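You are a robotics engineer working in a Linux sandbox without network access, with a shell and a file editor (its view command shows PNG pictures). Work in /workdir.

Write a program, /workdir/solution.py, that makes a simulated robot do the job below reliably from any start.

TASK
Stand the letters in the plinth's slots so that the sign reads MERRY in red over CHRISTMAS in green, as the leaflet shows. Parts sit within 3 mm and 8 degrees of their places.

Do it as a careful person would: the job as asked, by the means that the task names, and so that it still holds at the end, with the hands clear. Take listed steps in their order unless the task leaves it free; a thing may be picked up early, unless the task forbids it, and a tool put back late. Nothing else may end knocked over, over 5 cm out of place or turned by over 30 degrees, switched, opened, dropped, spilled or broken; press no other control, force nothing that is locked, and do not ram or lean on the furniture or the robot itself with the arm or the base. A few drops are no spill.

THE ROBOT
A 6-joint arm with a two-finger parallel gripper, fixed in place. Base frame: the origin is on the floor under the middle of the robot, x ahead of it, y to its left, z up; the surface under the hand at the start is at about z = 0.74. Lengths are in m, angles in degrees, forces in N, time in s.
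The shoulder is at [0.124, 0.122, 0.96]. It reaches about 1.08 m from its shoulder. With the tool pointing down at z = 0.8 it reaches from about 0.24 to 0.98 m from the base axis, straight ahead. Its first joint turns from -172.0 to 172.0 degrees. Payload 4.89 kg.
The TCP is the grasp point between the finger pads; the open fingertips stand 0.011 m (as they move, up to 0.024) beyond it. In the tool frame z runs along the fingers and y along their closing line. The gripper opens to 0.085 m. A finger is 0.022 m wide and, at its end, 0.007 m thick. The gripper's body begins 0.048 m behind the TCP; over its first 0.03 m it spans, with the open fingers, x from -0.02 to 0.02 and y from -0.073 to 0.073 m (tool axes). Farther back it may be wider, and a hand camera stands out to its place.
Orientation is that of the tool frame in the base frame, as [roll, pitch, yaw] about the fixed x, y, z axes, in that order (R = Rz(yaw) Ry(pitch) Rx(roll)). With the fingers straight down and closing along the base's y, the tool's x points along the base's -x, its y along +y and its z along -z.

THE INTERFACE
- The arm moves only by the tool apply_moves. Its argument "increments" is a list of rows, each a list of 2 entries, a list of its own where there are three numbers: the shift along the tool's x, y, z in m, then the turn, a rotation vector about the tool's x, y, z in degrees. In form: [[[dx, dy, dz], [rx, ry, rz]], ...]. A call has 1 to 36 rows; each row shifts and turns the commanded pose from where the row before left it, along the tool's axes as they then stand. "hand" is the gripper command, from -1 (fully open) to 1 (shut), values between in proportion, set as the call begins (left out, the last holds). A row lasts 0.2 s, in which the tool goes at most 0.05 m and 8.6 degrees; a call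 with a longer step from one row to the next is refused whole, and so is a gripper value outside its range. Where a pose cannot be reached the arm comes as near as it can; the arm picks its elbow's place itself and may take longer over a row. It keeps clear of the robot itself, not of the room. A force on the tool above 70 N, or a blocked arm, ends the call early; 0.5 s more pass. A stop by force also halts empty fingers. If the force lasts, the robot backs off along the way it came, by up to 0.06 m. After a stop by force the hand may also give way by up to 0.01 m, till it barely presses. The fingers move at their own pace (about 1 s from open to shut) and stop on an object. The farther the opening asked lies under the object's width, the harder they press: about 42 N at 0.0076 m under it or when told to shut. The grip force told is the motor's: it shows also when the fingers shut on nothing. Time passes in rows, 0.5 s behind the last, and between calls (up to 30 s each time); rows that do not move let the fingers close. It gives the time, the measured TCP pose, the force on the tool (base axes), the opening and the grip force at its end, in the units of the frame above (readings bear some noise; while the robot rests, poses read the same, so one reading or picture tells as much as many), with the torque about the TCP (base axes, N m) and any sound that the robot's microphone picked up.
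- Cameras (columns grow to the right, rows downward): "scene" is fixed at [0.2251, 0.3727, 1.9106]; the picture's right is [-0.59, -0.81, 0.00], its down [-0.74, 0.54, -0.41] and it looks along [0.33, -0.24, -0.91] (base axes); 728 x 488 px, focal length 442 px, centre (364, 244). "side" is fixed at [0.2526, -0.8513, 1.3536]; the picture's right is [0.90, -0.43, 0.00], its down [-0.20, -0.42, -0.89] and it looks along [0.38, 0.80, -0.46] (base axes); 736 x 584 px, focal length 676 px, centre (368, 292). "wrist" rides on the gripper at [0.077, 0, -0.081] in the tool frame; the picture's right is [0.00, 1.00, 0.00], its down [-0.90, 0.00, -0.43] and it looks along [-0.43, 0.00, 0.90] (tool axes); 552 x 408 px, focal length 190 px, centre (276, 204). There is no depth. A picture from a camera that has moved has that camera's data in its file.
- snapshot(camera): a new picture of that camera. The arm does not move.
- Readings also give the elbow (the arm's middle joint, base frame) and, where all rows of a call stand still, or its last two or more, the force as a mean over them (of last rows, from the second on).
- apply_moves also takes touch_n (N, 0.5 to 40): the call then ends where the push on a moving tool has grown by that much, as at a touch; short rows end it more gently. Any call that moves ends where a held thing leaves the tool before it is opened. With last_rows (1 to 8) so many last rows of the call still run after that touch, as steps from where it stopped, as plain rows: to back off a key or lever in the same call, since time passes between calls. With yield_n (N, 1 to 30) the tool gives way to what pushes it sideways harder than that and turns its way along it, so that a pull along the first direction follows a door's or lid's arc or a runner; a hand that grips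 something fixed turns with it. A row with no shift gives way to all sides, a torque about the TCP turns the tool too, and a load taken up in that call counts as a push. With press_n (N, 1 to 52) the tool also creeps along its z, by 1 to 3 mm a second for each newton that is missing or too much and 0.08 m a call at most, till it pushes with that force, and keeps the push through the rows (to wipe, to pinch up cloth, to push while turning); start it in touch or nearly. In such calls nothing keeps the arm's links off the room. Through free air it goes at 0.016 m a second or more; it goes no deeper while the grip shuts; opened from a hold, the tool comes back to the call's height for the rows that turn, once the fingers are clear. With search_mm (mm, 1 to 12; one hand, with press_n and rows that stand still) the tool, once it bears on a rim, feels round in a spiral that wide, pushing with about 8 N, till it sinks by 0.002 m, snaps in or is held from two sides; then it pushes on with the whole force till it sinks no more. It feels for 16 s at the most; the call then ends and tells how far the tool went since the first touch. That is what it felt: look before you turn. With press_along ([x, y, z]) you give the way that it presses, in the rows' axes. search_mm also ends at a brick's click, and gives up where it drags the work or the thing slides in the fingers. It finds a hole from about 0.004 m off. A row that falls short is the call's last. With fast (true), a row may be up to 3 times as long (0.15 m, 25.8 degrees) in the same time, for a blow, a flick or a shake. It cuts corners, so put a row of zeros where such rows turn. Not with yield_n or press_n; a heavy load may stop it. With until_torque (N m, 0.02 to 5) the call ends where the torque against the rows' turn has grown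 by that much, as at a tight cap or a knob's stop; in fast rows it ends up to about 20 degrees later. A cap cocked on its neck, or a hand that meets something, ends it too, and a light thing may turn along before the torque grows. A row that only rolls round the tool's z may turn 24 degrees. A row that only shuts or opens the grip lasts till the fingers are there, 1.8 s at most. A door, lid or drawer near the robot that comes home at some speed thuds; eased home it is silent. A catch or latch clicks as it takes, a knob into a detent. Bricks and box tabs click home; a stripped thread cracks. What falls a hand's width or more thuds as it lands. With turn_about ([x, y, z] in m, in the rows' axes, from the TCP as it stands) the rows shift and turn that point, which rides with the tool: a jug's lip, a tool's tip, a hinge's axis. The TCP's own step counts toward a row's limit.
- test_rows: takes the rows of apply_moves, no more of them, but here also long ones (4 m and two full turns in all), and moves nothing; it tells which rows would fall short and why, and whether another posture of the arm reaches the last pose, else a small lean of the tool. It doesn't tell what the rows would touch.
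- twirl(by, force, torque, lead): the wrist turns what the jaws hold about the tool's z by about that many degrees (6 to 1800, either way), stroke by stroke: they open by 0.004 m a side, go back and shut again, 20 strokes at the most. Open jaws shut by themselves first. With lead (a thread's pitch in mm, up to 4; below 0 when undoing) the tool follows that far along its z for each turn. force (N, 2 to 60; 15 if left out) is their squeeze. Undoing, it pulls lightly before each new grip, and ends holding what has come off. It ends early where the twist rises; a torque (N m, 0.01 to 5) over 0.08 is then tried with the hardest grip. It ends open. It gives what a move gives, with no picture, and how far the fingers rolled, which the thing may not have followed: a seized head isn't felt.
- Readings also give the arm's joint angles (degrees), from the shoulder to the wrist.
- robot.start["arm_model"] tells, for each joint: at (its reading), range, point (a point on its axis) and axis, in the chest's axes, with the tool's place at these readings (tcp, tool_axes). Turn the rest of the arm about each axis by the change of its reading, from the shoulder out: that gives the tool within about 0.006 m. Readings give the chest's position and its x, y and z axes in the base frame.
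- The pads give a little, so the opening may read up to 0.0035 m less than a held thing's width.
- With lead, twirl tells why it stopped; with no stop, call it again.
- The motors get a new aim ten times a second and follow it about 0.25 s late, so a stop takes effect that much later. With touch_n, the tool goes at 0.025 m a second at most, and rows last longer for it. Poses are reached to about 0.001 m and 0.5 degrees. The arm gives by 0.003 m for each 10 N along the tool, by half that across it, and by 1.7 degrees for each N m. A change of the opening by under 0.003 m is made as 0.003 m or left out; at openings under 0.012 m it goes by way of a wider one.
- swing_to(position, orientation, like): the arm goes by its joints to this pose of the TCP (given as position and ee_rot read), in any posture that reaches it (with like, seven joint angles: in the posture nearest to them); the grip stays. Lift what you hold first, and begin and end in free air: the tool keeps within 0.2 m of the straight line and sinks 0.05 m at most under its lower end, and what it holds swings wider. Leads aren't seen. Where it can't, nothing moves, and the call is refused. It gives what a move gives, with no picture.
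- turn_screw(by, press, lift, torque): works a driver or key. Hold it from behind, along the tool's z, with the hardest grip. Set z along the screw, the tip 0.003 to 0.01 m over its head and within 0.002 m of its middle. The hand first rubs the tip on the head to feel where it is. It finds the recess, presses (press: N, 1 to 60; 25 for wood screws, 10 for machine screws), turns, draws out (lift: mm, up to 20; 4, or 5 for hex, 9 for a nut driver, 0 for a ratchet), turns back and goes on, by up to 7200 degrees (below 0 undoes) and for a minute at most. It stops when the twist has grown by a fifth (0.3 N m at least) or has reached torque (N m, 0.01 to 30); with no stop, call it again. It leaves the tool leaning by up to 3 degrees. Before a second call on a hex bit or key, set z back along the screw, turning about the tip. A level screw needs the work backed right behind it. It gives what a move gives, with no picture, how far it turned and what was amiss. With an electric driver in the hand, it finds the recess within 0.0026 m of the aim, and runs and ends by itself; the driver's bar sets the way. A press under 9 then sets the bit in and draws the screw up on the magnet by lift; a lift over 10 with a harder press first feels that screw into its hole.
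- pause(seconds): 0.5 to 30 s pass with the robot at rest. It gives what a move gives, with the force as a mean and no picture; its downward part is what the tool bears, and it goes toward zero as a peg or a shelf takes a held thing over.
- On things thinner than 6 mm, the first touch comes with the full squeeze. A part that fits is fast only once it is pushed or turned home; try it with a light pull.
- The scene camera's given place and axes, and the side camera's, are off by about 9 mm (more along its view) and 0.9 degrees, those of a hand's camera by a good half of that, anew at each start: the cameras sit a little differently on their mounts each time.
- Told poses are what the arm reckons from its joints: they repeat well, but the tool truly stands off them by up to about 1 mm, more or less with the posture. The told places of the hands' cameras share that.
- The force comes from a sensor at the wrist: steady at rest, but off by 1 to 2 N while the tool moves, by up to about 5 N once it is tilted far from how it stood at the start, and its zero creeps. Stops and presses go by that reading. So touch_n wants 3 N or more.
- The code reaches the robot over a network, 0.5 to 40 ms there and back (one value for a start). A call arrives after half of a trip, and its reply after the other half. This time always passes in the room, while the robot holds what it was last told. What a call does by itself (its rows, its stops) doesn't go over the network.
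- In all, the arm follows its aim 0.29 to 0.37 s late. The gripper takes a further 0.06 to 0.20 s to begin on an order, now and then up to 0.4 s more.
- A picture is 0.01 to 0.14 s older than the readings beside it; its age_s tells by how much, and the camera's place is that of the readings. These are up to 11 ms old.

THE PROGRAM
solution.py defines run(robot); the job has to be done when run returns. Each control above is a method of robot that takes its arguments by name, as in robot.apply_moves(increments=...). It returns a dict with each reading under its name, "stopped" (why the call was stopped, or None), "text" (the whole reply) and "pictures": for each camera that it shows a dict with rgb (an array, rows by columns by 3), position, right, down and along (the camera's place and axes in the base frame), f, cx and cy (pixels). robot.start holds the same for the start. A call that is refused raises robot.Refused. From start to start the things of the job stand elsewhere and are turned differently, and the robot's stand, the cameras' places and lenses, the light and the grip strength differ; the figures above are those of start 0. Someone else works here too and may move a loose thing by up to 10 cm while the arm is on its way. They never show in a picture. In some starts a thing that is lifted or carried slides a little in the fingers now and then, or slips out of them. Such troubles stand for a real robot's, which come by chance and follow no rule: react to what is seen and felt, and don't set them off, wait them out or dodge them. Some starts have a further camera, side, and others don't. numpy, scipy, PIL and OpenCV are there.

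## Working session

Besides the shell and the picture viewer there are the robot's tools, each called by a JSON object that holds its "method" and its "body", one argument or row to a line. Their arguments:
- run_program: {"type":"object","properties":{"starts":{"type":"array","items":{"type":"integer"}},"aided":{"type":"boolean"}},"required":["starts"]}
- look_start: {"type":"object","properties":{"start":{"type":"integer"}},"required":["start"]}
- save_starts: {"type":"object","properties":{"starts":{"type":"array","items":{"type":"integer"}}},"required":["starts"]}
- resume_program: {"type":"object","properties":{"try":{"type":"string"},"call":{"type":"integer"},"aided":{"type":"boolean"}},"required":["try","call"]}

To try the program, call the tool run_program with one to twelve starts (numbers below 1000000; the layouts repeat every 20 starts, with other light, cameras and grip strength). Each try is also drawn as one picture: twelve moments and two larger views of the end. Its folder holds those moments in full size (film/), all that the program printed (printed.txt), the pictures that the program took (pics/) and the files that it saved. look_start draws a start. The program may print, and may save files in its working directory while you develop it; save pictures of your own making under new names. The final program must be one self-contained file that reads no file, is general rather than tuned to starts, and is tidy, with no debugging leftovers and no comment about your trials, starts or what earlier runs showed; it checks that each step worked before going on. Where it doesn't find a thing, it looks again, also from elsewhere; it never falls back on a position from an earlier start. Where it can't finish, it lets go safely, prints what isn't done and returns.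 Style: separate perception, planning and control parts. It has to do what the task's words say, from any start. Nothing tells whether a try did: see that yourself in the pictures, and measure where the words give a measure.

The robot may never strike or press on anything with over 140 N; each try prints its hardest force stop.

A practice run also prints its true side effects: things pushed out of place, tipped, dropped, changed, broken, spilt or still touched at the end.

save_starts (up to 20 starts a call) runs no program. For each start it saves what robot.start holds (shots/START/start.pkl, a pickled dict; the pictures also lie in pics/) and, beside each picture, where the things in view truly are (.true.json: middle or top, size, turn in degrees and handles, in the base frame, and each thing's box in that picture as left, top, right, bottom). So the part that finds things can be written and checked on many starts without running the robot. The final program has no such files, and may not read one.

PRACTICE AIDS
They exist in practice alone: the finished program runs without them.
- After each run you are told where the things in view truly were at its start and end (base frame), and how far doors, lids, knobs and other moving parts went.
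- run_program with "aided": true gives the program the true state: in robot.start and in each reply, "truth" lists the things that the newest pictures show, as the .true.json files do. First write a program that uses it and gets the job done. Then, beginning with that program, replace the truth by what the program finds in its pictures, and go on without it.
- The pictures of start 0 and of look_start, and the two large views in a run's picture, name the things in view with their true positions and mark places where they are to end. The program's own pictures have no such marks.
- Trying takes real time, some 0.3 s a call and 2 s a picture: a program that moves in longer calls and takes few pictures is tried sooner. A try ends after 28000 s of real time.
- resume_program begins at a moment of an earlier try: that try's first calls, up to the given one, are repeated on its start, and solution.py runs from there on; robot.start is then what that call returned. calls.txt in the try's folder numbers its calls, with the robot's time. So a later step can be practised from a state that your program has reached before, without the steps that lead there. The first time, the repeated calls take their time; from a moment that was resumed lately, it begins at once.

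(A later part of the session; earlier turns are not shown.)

View /workdir/viz/a.png

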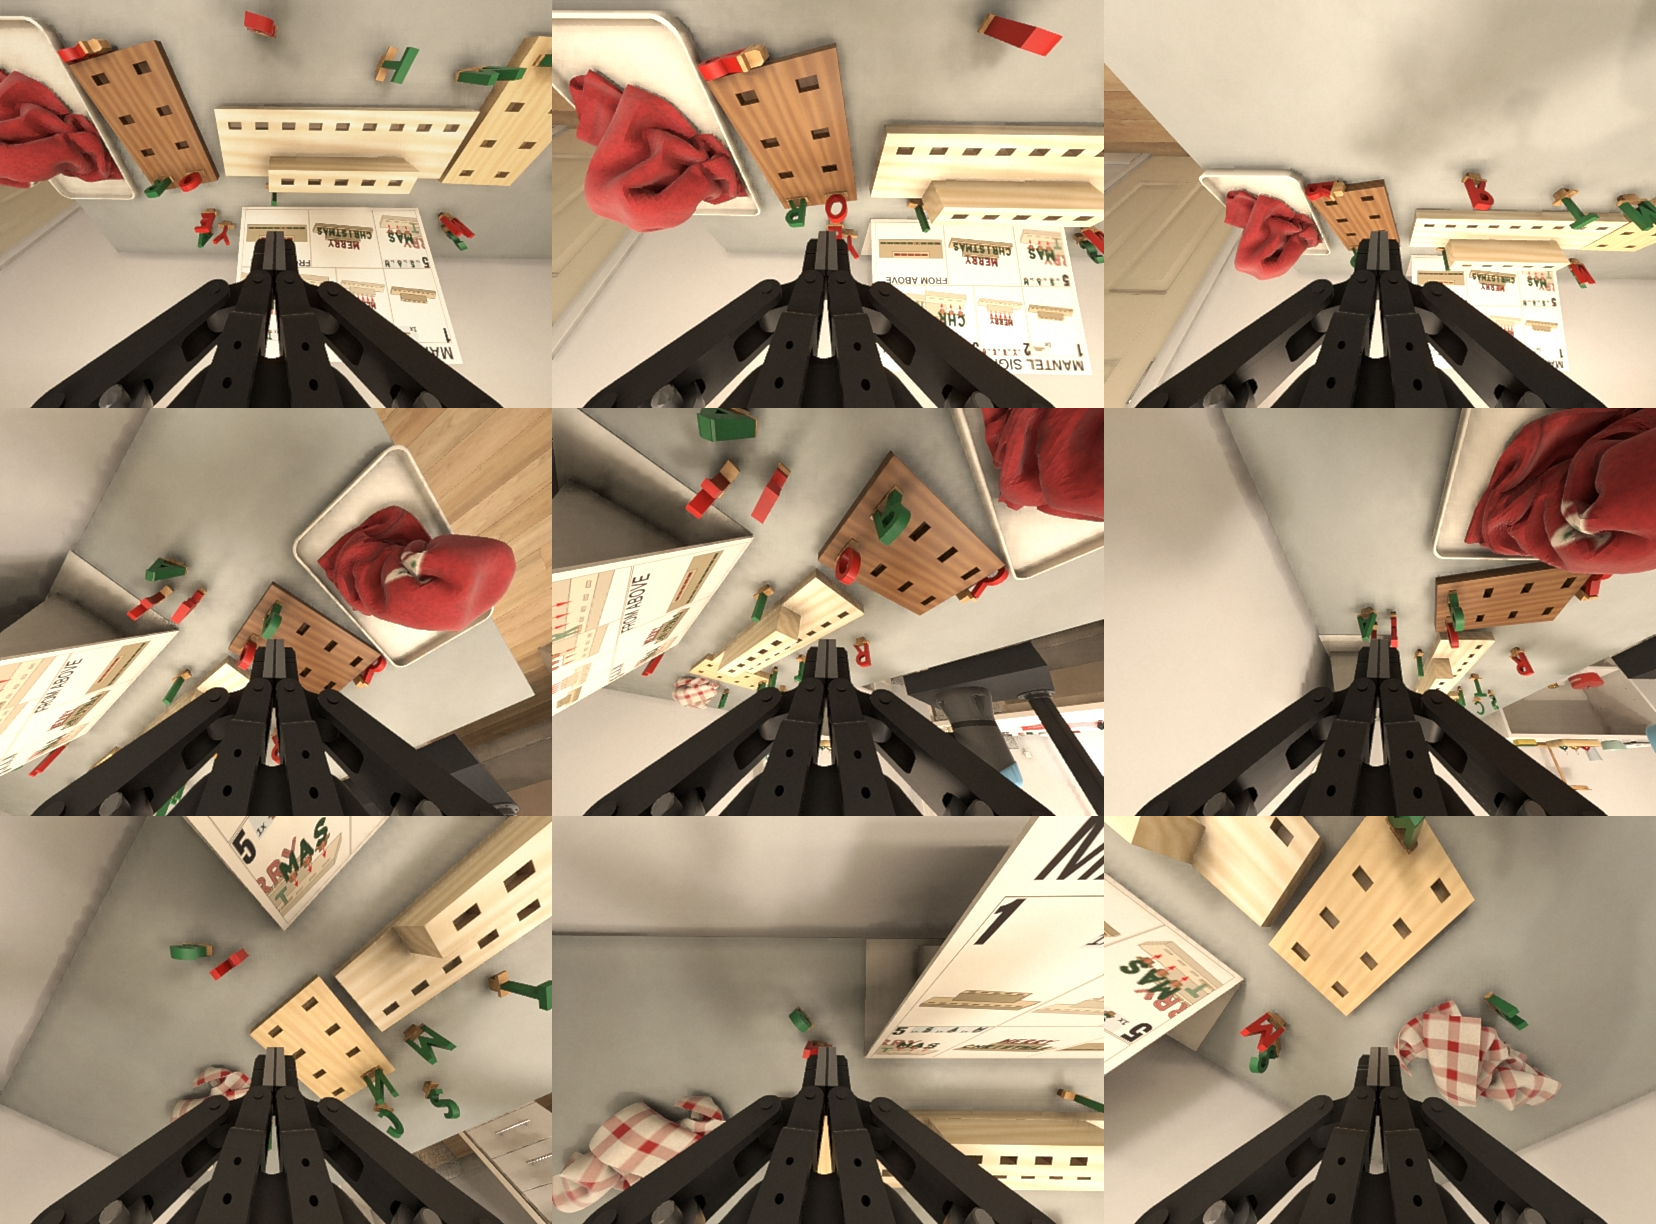

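{"method": "run_program", "body": {
  "starts": [2,7,8,9,10,14,15,17]
}}

```text
start 2: the program ran to its end; ended at 84 s after 63 calls; force stops 0; side effects: none; picture: runs/007_start2/film.png
truly, at the start (base frame, m): red letter m middle [0.543, 0.521, 0.776], turned -108.0 degrees; red letter e middle [0.408, -0.369, 0.776], turned -87.0 degrees; red letter r middle [0.487, -0.06, 0.776], turned 67.0 degrees; red letter r middle [0.772, -0.203, 0.776], turned 179.0 degrees; red letter y middle [0.884, -0.273, 0.776], turned 129.0 degrees; green letter c middle [0.764, 0.473, 0.776], turned 0.0 degrees; green letter h middle [0.769, 0.559, 0.776], turned 103.0 degrees; green letter r middle [0.804, -0.362, 0.776], turned 173.0 degrees; green letter i middle [0.554, -0.185, 0.776], turned 162.0 degrees; green letter s middle [0.483, 0.276, 0.776], turned -153.0 degrees; green letter t middle [0.424, 0.4, 0.776], turned -143.0 degrees; green letter m middle [0.49, 0.144, 0.776], turned -92.0 degrees; green letter a middle [0.753, -0.063, 0.776], turned -58.0 degrees; green letter s middle [0.877, 0.396, 0.776], turned 42.0 degrees; green letter n middle [0.524, 0.354, 0.782], turned -90.0 degrees; pale letter holder middle [0.614, 0.39, 0.75], turned -90.0 degrees
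truly, at the end (base frame, m): red letter m middle [0.543, 0.521, 0.776], turned -108.0 degrees; red letter e middle [0.408, -0.369, 0.776], turned -87.0 degrees; red letter r middle [0.487, -0.06, 0.776], turned 67.0 degrees; red letter r middle [0.772, -0.203, 0.776], turned 179.0 degrees; red letter y middle [0.884, -0.273, 0.776], turned 129.0 degrees; green letter c middle [0.764, 0.473, 0.776], turned 0.0 degrees; green letter h middle [0.769, 0.559, 0.776], turned 103.0 degrees; green letter r middle [0.804, -0.362, 0.776], turned 173.0 degrees; green letter i middle [0.554, -0.185, 0.776], turned 162.0 degrees; green letter s middle [0.483, 0.276, 0.776], turned -153.0 degrees; green letter t middle [0.424, 0.4, 0.776], turned -143.0 degrees; green letter m middle [0.49, 0.144, 0.776], turned -92.0 degrees; green letter a middle [0.753, -0.063, 0.776], turned -58.0 degrees; green letter s middle [0.877, 0.396, 0.776], turned 42.0 degrees; green letter n middle [0.524, 0.354, 0.782], turned -90.0 degrees; pale letter holder middle [0.614, 0.39, 0.75], turned -90.0 degrees
plinth [0.642 0.061 0.74 ] 0.0 leaflet [0.732 0.101 0.74 ] 0.0 3.8620824813842773
[0.6346 0.0615 0.7401] -0.01 [ 0.0006  0.0004 -0.003   0.0078 -0.0055  0.0014] [0.788 0.062 0.74 ] 0.0 [  4. 107.   2.]

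start 7: the program ran to its end; ended at 80 s after 63 calls; force stops 0; side effects: none; picture: runs/007_start7/film.png
truly, at the start (base frame, m): red letter m middle [0.904, 0.387, 0.776], turned 158.0 degrees; red letter e middle [0.928, -0.37, 0.776], turned -26.0 degrees; red letter r middle [0.488, -0.205, 0.776], turned 112.0 degrees; red letter r middle [0.887, -0.207, 0.776], turned 112.0 degrees; red letter y middle [0.817, -0.198, 0.776], turned 178.0 degrees; green letter c middle [0.874, 0.487, 0.776], turned 32.0 degrees; green letter h middle [0.569, 0.107, 0.776], turned 85.0 degrees; green letter r middle [0.827, -0.266, 0.776], turned -154.0 degrees; green letter i middle [0.484, -0.319, 0.776], turned -2.0 degrees; green letter s middle [0.499, 0.347, 0.776], turned -110.0 degrees; green letter t middle [0.433, 0.255, 0.776], turned -114.0 degrees; green letter m middle [0.797, 0.08, 0.776], turned 102.0 degrees; green letter a middle [0.87, -0.325, 0.776], turned 89.0 degrees; green letter s middle [0.513, 0.451, 0.776], turned 161.0 degrees; green letter n middle [0.591, 0.339, 0.782], turned -90.0 degrees; stepped sign plinth middle [0.684, 0.06, 0.781], turned -90.0 degrees
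truly, at the end (base frame, m): red letter m middle [0.904, 0.387, 0.776], turned 158.0 degrees; red letter e middle [0.928, -0.37, 0.776], turned -26.0 degrees; red letter r middle [0.488, -0.205, 0.776], turned 112.0 degrees; red letter r middle [0.887, -0.207, 0.776], turned 112.0 degrees; red letter y middle [0.817, -0.198, 0.776], turned 178.0 degrees; green letter c middle [0.874, 0.487, 0.776], turned 32.0 degrees; green letter h middle [0.569, 0.107, 0.776], turned 85.0 degrees; green letter r middle [0.827, -0.266, 0.776], turned -154.0 degrees; green letter i middle [0.484, -0.319, 0.776], turned -2.0 degrees; green letter s middle [0.499, 0.347, 0.776], turned -110.0 degrees; green letter t middle [0.433, 0.255, 0.776], turned -114.0 degrees; green letter m middle [0.797, 0.08, 0.776], turned 102.0 degrees; green letter a middle [0.87, -0.325, 0.776], turned 89.0 degrees; green letter s middle [0.513, 0.451, 0.776], turned 161.0 degrees; red christmas t-shirt middle [0.675, -0.456, 0.782], its own corners (two of the hem, then the upper outer ends) [[0.668, -0.384, 0.746], [0.686, -0.454, 0.745], [0.574, -0.499, 0.745], [0.755, -0.404, 0.745]], the middle of its top edge [0.66, -0.515, 0.751], 18% lying open; washing tray middle [0.664, -0.452, 0.751], turned 180.0 degrees
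plinth [0.678 0.058 0.74 ] 0.0 leaflet [0.756 0.095 0.74 ] -2.0 2.4568450450897217
[0.6841 0.0602 0.7397] 0.03 [-0.0008 -0.001  -0.0047 -0.0126  0.004  -0.002 ] [0.825 0.061 0.74 ] 0.0 [  3. 106.   2.]

start 8: the program ran to its end; ended at 81 s after 63 calls; force stops 0; side effects: none; picture: runs/007_start8/film.png
truly, at the start (base frame, m): red letter m middle [0.584, 0.551, 0.776], turned 76.0 degrees; red letter e middle [0.584, -0.184, 0.782], turned -90.0 degrees; red letter r middle [0.491, -0.054, 0.776], turned -147.0 degrees; red letter r middle [0.584, -0.256, 0.782], turned -90.0 degrees; red letter y middle [0.808, -0.157, 0.776], turned 178.0 degrees; green letter c middle [0.523, 0.593, 0.776], turned -105.0 degrees; green letter h middle [0.48, 0.535, 0.776], turned 16.0 degrees; green letter r middle [0.82, -0.299, 0.776], turned 158.0 degrees; green letter i middle [0.441, -0.236, 0.776], turned -131.0 degrees; green letter s middle [0.409, 0.281, 0.776], turned 171.0 degrees; green letter t middle [0.526, 0.258, 0.776], turned 110.0 degrees; green letter m middle [0.826, 0.46, 0.776], turned -49.0 degrees; green letter a middle [0.644, -0.184, 0.782], turned -90.0 degrees; green letter s middle [0.845, 0.402, 0.776], turned 87.0 degrees; stepped sign plinth middle [0.634, 0.11, 0.781], turned -90.0 degrees; red letter o middle [0.704, -0.184, 0.782], turned -90.0 degrees
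truly, at the end (base frame, m): red letter m middle [0.584, 0.551, 0.776], turned 76.0 degrees; red letter e middle [0.584, -0.184, 0.782], turned -90.0 degrees; red letter r middle [0.491, -0.054, 0.776], turned -147.0 degrees; red letter r middle [0.584, -0.256, 0.782], turned -90.0 degrees; red letter y middle [0.808, -0.157, 0.776], turned 178.0 degrees; green letter c middle [0.523, 0.593, 0.776], turned -105.0 degrees; green letter h middle [0.48, 0.535, 0.776], turned 16.0 degrees; green letter r middle [0.82, -0.299, 0.776], turned 158.0 degrees; green letter i middle [0.441, -0.236, 0.776], turned -131.0 degrees; green letter s middle [0.409, 0.281, 0.776], turned 171.0 degrees; green letter t middle [0.526, 0.258, 0.776], turned 110.0 degrees; green letter m middle [0.826, 0.46, 0.776], turned -49.0 degrees; green letter a middle [0.644, -0.184, 0.782], turned -90.0 degrees; green letter s middle [0.845, 0.402, 0.776], turned 87.0 degrees; red christmas t-shirt middle [0.625, -0.406, 0.782], its own corners (two of the hem, then the upper outer ends) [[0.618, -0.334, 0.746], [0.636, -0.404, 0.745], [0.525, -0.449, 0.745], [0.705, -0.353, 0.745]], the middle of its top edge [0.61, -0.464, 0.751], 18% lying open; red letter o middle [0.704, -0.184, 0.782], turned -90.0 degrees
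plinth [0.636 0.103 0.74 ] 0.0 leaflet [0.765 0.116 0.74 ] 2.0 3.941066026687622
[0.6332 0.1094 0.7394] -0.0 [ 0.0025 -0.0008 -0.0037 -0.0007  0.0009  0.0038] [0.753 0.116 0.739] 2.0 [  4. 119.   2.]

start 9: the program ran to its end; ended at 88 s after 63 calls; force stops 0; side effects: none; picture: runs/007_start9/film.png
truly, at the start (base frame, m): red letter m middle [0.731, 0.18, 0.776], turned 73.0 degrees; red letter e middle [0.415, -0.366, 0.776], turned -130.0 degrees; red letter r middle [0.448, -0.108, 0.776], turned 126.0 degrees; red letter r middle [0.901, -0.207, 0.776], turned 12.0 degrees; red letter y middle [0.801, -0.247, 0.776], turned -79.0 degrees; green letter c middle [0.808, 0.339, 0.776], turned 82.0 degrees; green letter h middle [0.798, 0.429, 0.776], turned -155.0 degrees; green letter r middle [0.739, -0.148, 0.776], turned -127.0 degrees; green letter i middle [0.645, -0.187, 0.776], turned 7.0 degrees; green letter s middle [0.544, 0.524, 0.776], turned 107.0 degrees; green letter t middle [0.607, 0.493, 0.776], turned -19.0 degrees; green letter m middle [0.359, 0.354, 0.776], turned 157.0 degrees; green letter a middle [0.792, -0.309, 0.776], turned -16.0 degrees; green letter s middle [0.513, 0.167, 0.776], turned 170.0 degrees; stepped sign plinth middle [0.634, 0.06, 0.781], turned -90.0 degrees; leaflet middle [0.874, 0.06, 0.873], turned -90.0 degrees
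truly, at the end (base frame, m): red letter m middle [0.731, 0.18, 0.776], turned 73.0 degrees; red letter e middle [0.415, -0.366, 0.776], turned -130.0 degrees; red letter r middle [0.448, -0.108, 0.776], turned 126.0 degrees; red letter r middle [0.901, -0.207, 0.776], turned 12.0 degrees; red letter y middle [0.801, -0.247, 0.776], turned -79.0 degrees; green letter c middle [0.808, 0.339, 0.776], turned 82.0 degrees; green letter h middle [0.798, 0.429, 0.776], turned -155.0 degrees; green letter r middle [0.739, -0.148, 0.776], turned -127.0 degrees; green letter i middle [0.645, -0.187, 0.776], turned 7.0 degrees; green letter s middle [0.544, 0.524, 0.776], turned 107.0 degrees; green letter t middle [0.607, 0.493, 0.776], turned -19.0 degrees; green letter m middle [0.359, 0.354, 0.776], turned 157.0 degrees; green letter a middle [0.792, -0.309, 0.776], turned -16.0 degrees; green letter s middle [0.513, 0.167, 0.776], turned 170.0 degrees; red letter o middle [0.704, -0.234, 0.782], turned -90.0 degrees; dark letter holder middle [0.614, -0.27, 0.75], turned -90.0 degrees
plinth [0.633 0.07  0.74 ] 0.0 leaflet [0.786 0.059 0.74 ] 0.0 2.745837926864624
[0.6333 0.0609 0.7396] 0.04 [-0.0071  0.0009  0.0047  0.0024 -0.0052  0.0028] [0.774 0.062 0.74 ] 0.0 [  3. 124.   2.]

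start 10: the program ran to its end; ended at 80 s after 63 calls; force stops 0; side effects: none; picture: runs/007_start10/film.png
truly, at the start (base frame, m): red letter m middle [0.438, 0.474, 0.776], turned 140.0 degrees; red letter e middle [0.808, -0.253, 0.776], turned -70.0 degrees; red letter r middle [0.429, -0.024, 0.776], turned -39.0 degrees; red letter r middle [0.584, -0.206, 0.782], turned -90.0 degrees; red letter y middle [0.852, -0.181, 0.776], turned 110.0 degrees; green letter c middle [0.456, 0.266, 0.776], turned -165.0 degrees; green letter h middle [0.447, 0.61, 0.776], turned -29.0 degrees; green letter r middle [0.704, -0.206, 0.782], turned -90.0 degrees; green letter i middle [0.449, -0.192, 0.776], turned -168.0 degrees; green letter s middle [0.725, 0.263, 0.776], turned -98.0 degrees; green letter t middle [0.55, 0.632, 0.776], turned 163.0 degrees; green letter m middle [0.52, 0.202, 0.776], turned -140.0 degrees; green letter a middle [0.644, -0.134, 0.782], turned -90.0 degrees; green letter s middle [0.767, 0.507, 0.776], turned 53.0 degrees; red letter o middle [0.704, -0.134, 0.782], turned -90.0 degrees; dark letter holder middle [0.614, -0.17, 0.75], turned -90.0 degrees
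truly, at the end (base frame, m): red letter m middle [0.438, 0.474, 0.776], turned 140.0 degrees; red letter e middle [0.808, -0.253, 0.776], turned -70.0 degrees; red letter r middle [0.429, -0.024, 0.776], turned -39.0 degrees; red letter r middle [0.584, -0.206, 0.782], turned -90.0 degrees; red letter y middle [0.852, -0.181, 0.776], turned 110.0 degrees; green letter c middle [0.456, 0.266, 0.776], turned -165.0 degrees; green letter h middle [0.447, 0.61, 0.776], turned -29.0 degrees; green letter r middle [0.704, -0.206, 0.782], turned -90.0 degrees; green letter i middle [0.449, -0.192, 0.776], turned -168.0 degrees; green letter s middle [0.725, 0.263, 0.776], turned -98.0 degrees; green letter t middle [0.55, 0.632, 0.776], turned 163.0 degrees; green letter m middle [0.52, 0.202, 0.776], turned -140.0 degrees; green letter a middle [0.644, -0.134, 0.782], turned -90.0 degrees; green letter s middle [0.767, 0.507, 0.776], turned 53.0 degrees; pale letter holder middle [0.606, 0.499, 0.75], turned -85.0 degrees; tea towel middle [0.62, 0.76, 0.763], its own corners [[0.607, 0.901, 0.741], [0.581, 0.807, 0.741], [0.714, 0.69, 0.771], [0.566, 0.681, 0.766]], 19% lying open
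plinth [0.642 0.16  0.74 ] 0.0 leaflet [0.78  0.128 0.74 ] 2.0 3.587463855743408
[0.6346 0.1609 0.7395] 0.03 [ 0.0052 -0.0038 -0.0024  0.0074 -0.001   0.0011] [0.773 0.132 0.74 ] 2.0 [  4. 116.   2.]

start 14: the program ran to its end; ended at 80 s after 63 calls; force stops 0; side effects: none; picture: runs/007_start14/film.png
truly, at the start (base frame, m): red letter m middle [0.733, 0.271, 0.776], turned 171.0 degrees; red letter e middle [0.846, -0.265, 0.776], turned -159.0 degrees; red letter r middle [0.467, -0.164, 0.776], turned 107.0 degrees; red letter r middle [0.584, -0.256, 0.782], turned -90.0 degrees; red letter y middle [0.644, -0.256, 0.782], turned -90.0 degrees; green letter c middle [0.441, 0.217, 0.776], turned -105.0 degrees; green letter h middle [0.504, 0.291, 0.776], turned -40.0 degrees; green letter r middle [0.745, 0.003, 0.776], turned -98.0 degrees; green letter i middle [0.46, -0.261, 0.776], turned 108.0 degrees; green letter s middle [0.41, 0.446, 0.776], turned 78.0 degrees; green letter t middle [0.462, 0.55, 0.776], turned -180.0 degrees; green letter m middle [0.454, 0.365, 0.776], turned -105.0 degrees; green letter a middle [0.785, -0.141, 0.776], turned -97.0 degrees; green letter s middle [0.796, 0.439, 0.776], turned -123.0 degrees; red letter o middle [0.704, -0.184, 0.782], turned -90.0 degrees; dark letter holder middle [0.614, -0.22, 0.75], turned -90.0 degrees
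truly, at the end (base frame, m): red letter m middle [0.733, 0.271, 0.776], turned 171.0 degrees; red letter e middle [0.846, -0.265, 0.776], turned -159.0 degrees; red letter r middle [0.467, -0.164, 0.776], turned 107.0 degrees; red letter r middle [0.584, -0.256, 0.782], turned -90.0 degrees; red letter y middle [0.644, -0.256, 0.782], turned -90.0 degrees; green letter c middle [0.441, 0.217, 0.776], turned -105.0 degrees; green letter h middle [0.504, 0.291, 0.776], turned -40.0 degrees; green letter r middle [0.745, 0.003, 0.776], turned -98.0 degrees; green letter i middle [0.46, -0.261, 0.776], turned 108.0 degrees; green letter s middle [0.41, 0.446, 0.776], turned 78.0 degrees; green letter t middle [0.462, 0.55, 0.776], turned -180.0 degrees; green letter m middle [0.454, 0.365, 0.776], turned -105.0 degrees; green letter a middle [0.785, -0.141, 0.776], turned -97.0 degrees; green letter s middle [0.796, 0.439, 0.776], turned -123.0 degrees; dark letter holder middle [0.614, -0.22, 0.75], turned -90.0 degrees; red letter o middle [0.704, -0.184, 0.782], turned -90.0 degrees
plinth [0.627 0.112 0.74 ] 1.481481481481481 leaflet [0.723 0.122 0.74 ] -2.0 4.007072925567627
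[0.635  0.1102 0.7396] -0.02 [ 0.0024  0.0044  0.006  -0.0036 -0.0068  0.0074] [0.779 0.132 0.74 ] 0.0 [  5. 118.   2.]

start 15: the program ran to its end; ended at 82 s after 63 calls; force stops 0; side effects: none; picture: runs/007_start15/film.png
truly, at the start (base frame, m): red letter m middle [0.525, 0.183, 0.776], turned 5.0 degrees; red letter e middle [0.874, -0.203, 0.776], turned 83.0 degrees; red letter r middle [0.514, -0.054, 0.776], turned -64.0 degrees; red letter r middle [0.829, -0.278, 0.776], turned -133.0 degrees; red letter y middle [0.561, -0.132, 0.776], turned 162.0 degrees; green letter c middle [0.683, 0.53, 0.776], turned 31.0 degrees; green letter h middle [0.464, 0.213, 0.776], turned 27.0 degrees; green letter r middle [0.842, -0.144, 0.776], turned 112.0 degrees; green letter i middle [0.431, -0.361, 0.776], turned -98.0 degrees; green letter s middle [0.446, 0.268, 0.776], turned -99.0 degrees; green letter t middle [0.831, 0.491, 0.776], turned -35.0 degrees; green letter m middle [0.515, 0.122, 0.776], turned -66.0 degrees; green letter a middle [0.644, -0.184, 0.782], turned -90.0 degrees; green letter s middle [0.457, 0.322, 0.776], turned 17.0 degrees; dark letter holder middle [0.614, -0.22, 0.75], turned -90.0 degrees; red christmas t-shirt middle [0.625, -0.406, 0.782], its own corners (two of the hem, then the upper outer ends) [[0.618, -0.334, 0.746], [0.636, -0.404, 0.745], [0.524, -0.449, 0.745], [0.705, -0.354, 0.745]], the middle of its top edge [0.61, -0.465, 0.751], 18% lying open
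truly, at the end (base frame, m): red letter m middle [0.525, 0.183, 0.776], turned 5.0 degrees; red letter e middle [0.874, -0.203, 0.776], turned 83.0 degrees; red letter r middle [0.514, -0.054, 0.776], turned -64.0 degrees; red letter r middle [0.829, -0.278, 0.776], turned -133.0 degrees; red letter y middle [0.561, -0.132, 0.776], turned 162.0 degrees; green letter c middle [0.683, 0.53, 0.776], turned 31.0 degrees; green letter h middle [0.464, 0.213, 0.776], turned 27.0 degrees; green letter r middle [0.842, -0.144, 0.776], turned 112.0 degrees; green letter i middle [0.431, -0.361, 0.776], turned -98.0 degrees; green letter s middle [0.446, 0.268, 0.776], turned -99.0 degrees; green letter t middle [0.831, 0.491, 0.776], turned -35.0 degrees; green letter m middle [0.515, 0.122, 0.776], turned -66.0 degrees; green letter a middle [0.644, -0.184, 0.782], turned -90.0 degrees; green letter s middle [0.457, 0.322, 0.776], turned 17.0 degrees; green letter n middle [0.524, 0.404, 0.782], turned -90.0 degrees; pale letter holder middle [0.614, 0.44, 0.75], turned -90.0 degrees
plinth [0.639 0.106 0.74 ] 0.0 leaflet [0.768 0.113 0.74 ] 4.0 4.381103038787842
[0.6343 0.1105 0.7397] 0.04 [-0.0009  0.0006 -0.0085  0.0007  0.007   0.007 ] [0.76  0.115 0.74 ] 2.0 [  5. 106.   2.]

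start 17: the program ran to its end; ended at 81 s after 63 calls; force stops 0; side effects: none; picture: runs/007_start17/film.png
truly, at the start (base frame, m): red letter m middle [0.582, 0.282, 0.776], turned -74.0 degrees; red letter e middle [0.634, -0.184, 0.782], turned -90.0 degrees; red letter r middle [0.484, -0.058, 0.776], turned 150.0 degrees; red letter r middle [0.911, -0.254, 0.776], turned 88.0 degrees; red letter y middle [0.784, -0.02, 0.776], turned 13.0 degrees; green letter c middle [0.471, 0.287, 0.776], turned -62.0 degrees; green letter h middle [0.583, 0.554, 0.776], turned 70.0 degrees; green letter r middle [0.977, -0.268, 0.776], turned 88.0 degrees; green letter i middle [0.512, -0.268, 0.776], turned -144.0 degrees; green letter s middle [0.834, 0.551, 0.776], turned 106.0 degrees; green letter t middle [0.573, 0.147, 0.776], turned 20.0 degrees; green letter m middle [0.535, 0.353, 0.776], turned 81.0 degrees; green letter a middle [0.867, -0.229, 0.776], turned -157.0 degrees; green letter s middle [0.787, 0.16, 0.776], turned -116.0 degrees; stepped sign plinth middle [0.684, 0.11, 0.781], turned -90.0 degrees; red letter o middle [0.754, -0.184, 0.782], turned -90.0 degrees
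truly, at the end (base frame, m): red letter m middle [0.582, 0.282, 0.776], turned -74.0 degrees; red letter e middle [0.634, -0.184, 0.782], turned -90.0 degrees; red letter r middle [0.484, -0.058, 0.776], turned 150.0 degrees; red letter r middle [0.911, -0.254, 0.776], turned 88.0 degrees; red letter y middle [0.784, -0.02, 0.776], turned 13.0 degrees; green letter c middle [0.471, 0.287, 0.776], turned -62.0 degrees; green letter h middle [0.583, 0.554, 0.776], turned 70.0 degrees; green letter r middle [0.977, -0.268, 0.776], turned 88.0 degrees; green letter i middle [0.512, -0.268, 0.776], turned -144.0 degrees; green letter s middle [0.834, 0.551, 0.776], turned 106.0 degrees; green letter t middle [0.573, 0.147, 0.776], turned 20.0 degrees; green letter m middle [0.535, 0.353, 0.776], turned 81.0 degrees; green letter a middle [0.867, -0.229, 0.776], turned -157.0 degrees; green letter s middle [0.787, 0.16, 0.776], turned -116.0 degrees; tea towel middle [0.67, 0.711, 0.763], its own corners [[0.657, 0.851, 0.741], [0.631, 0.757, 0.741], [0.764, 0.64, 0.771], [0.616, 0.631, 0.766]], 19% lying open; pale letter holder middle [0.69, 0.433, 0.75], turned -89.0 degrees
plinth [0.681 0.115 0.74 ] 1.481481481481481 leaflet [0.756 0.11  0.74 ] -2.0 2.358062505722046
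[0.6845 0.1099 0.7388] -0.03 [-0.0042  0.003   0.0033  0.0056 -0.0106  0.0127] [0.831 0.126 0.739] -2.0 [  3. 115.   2.]
```

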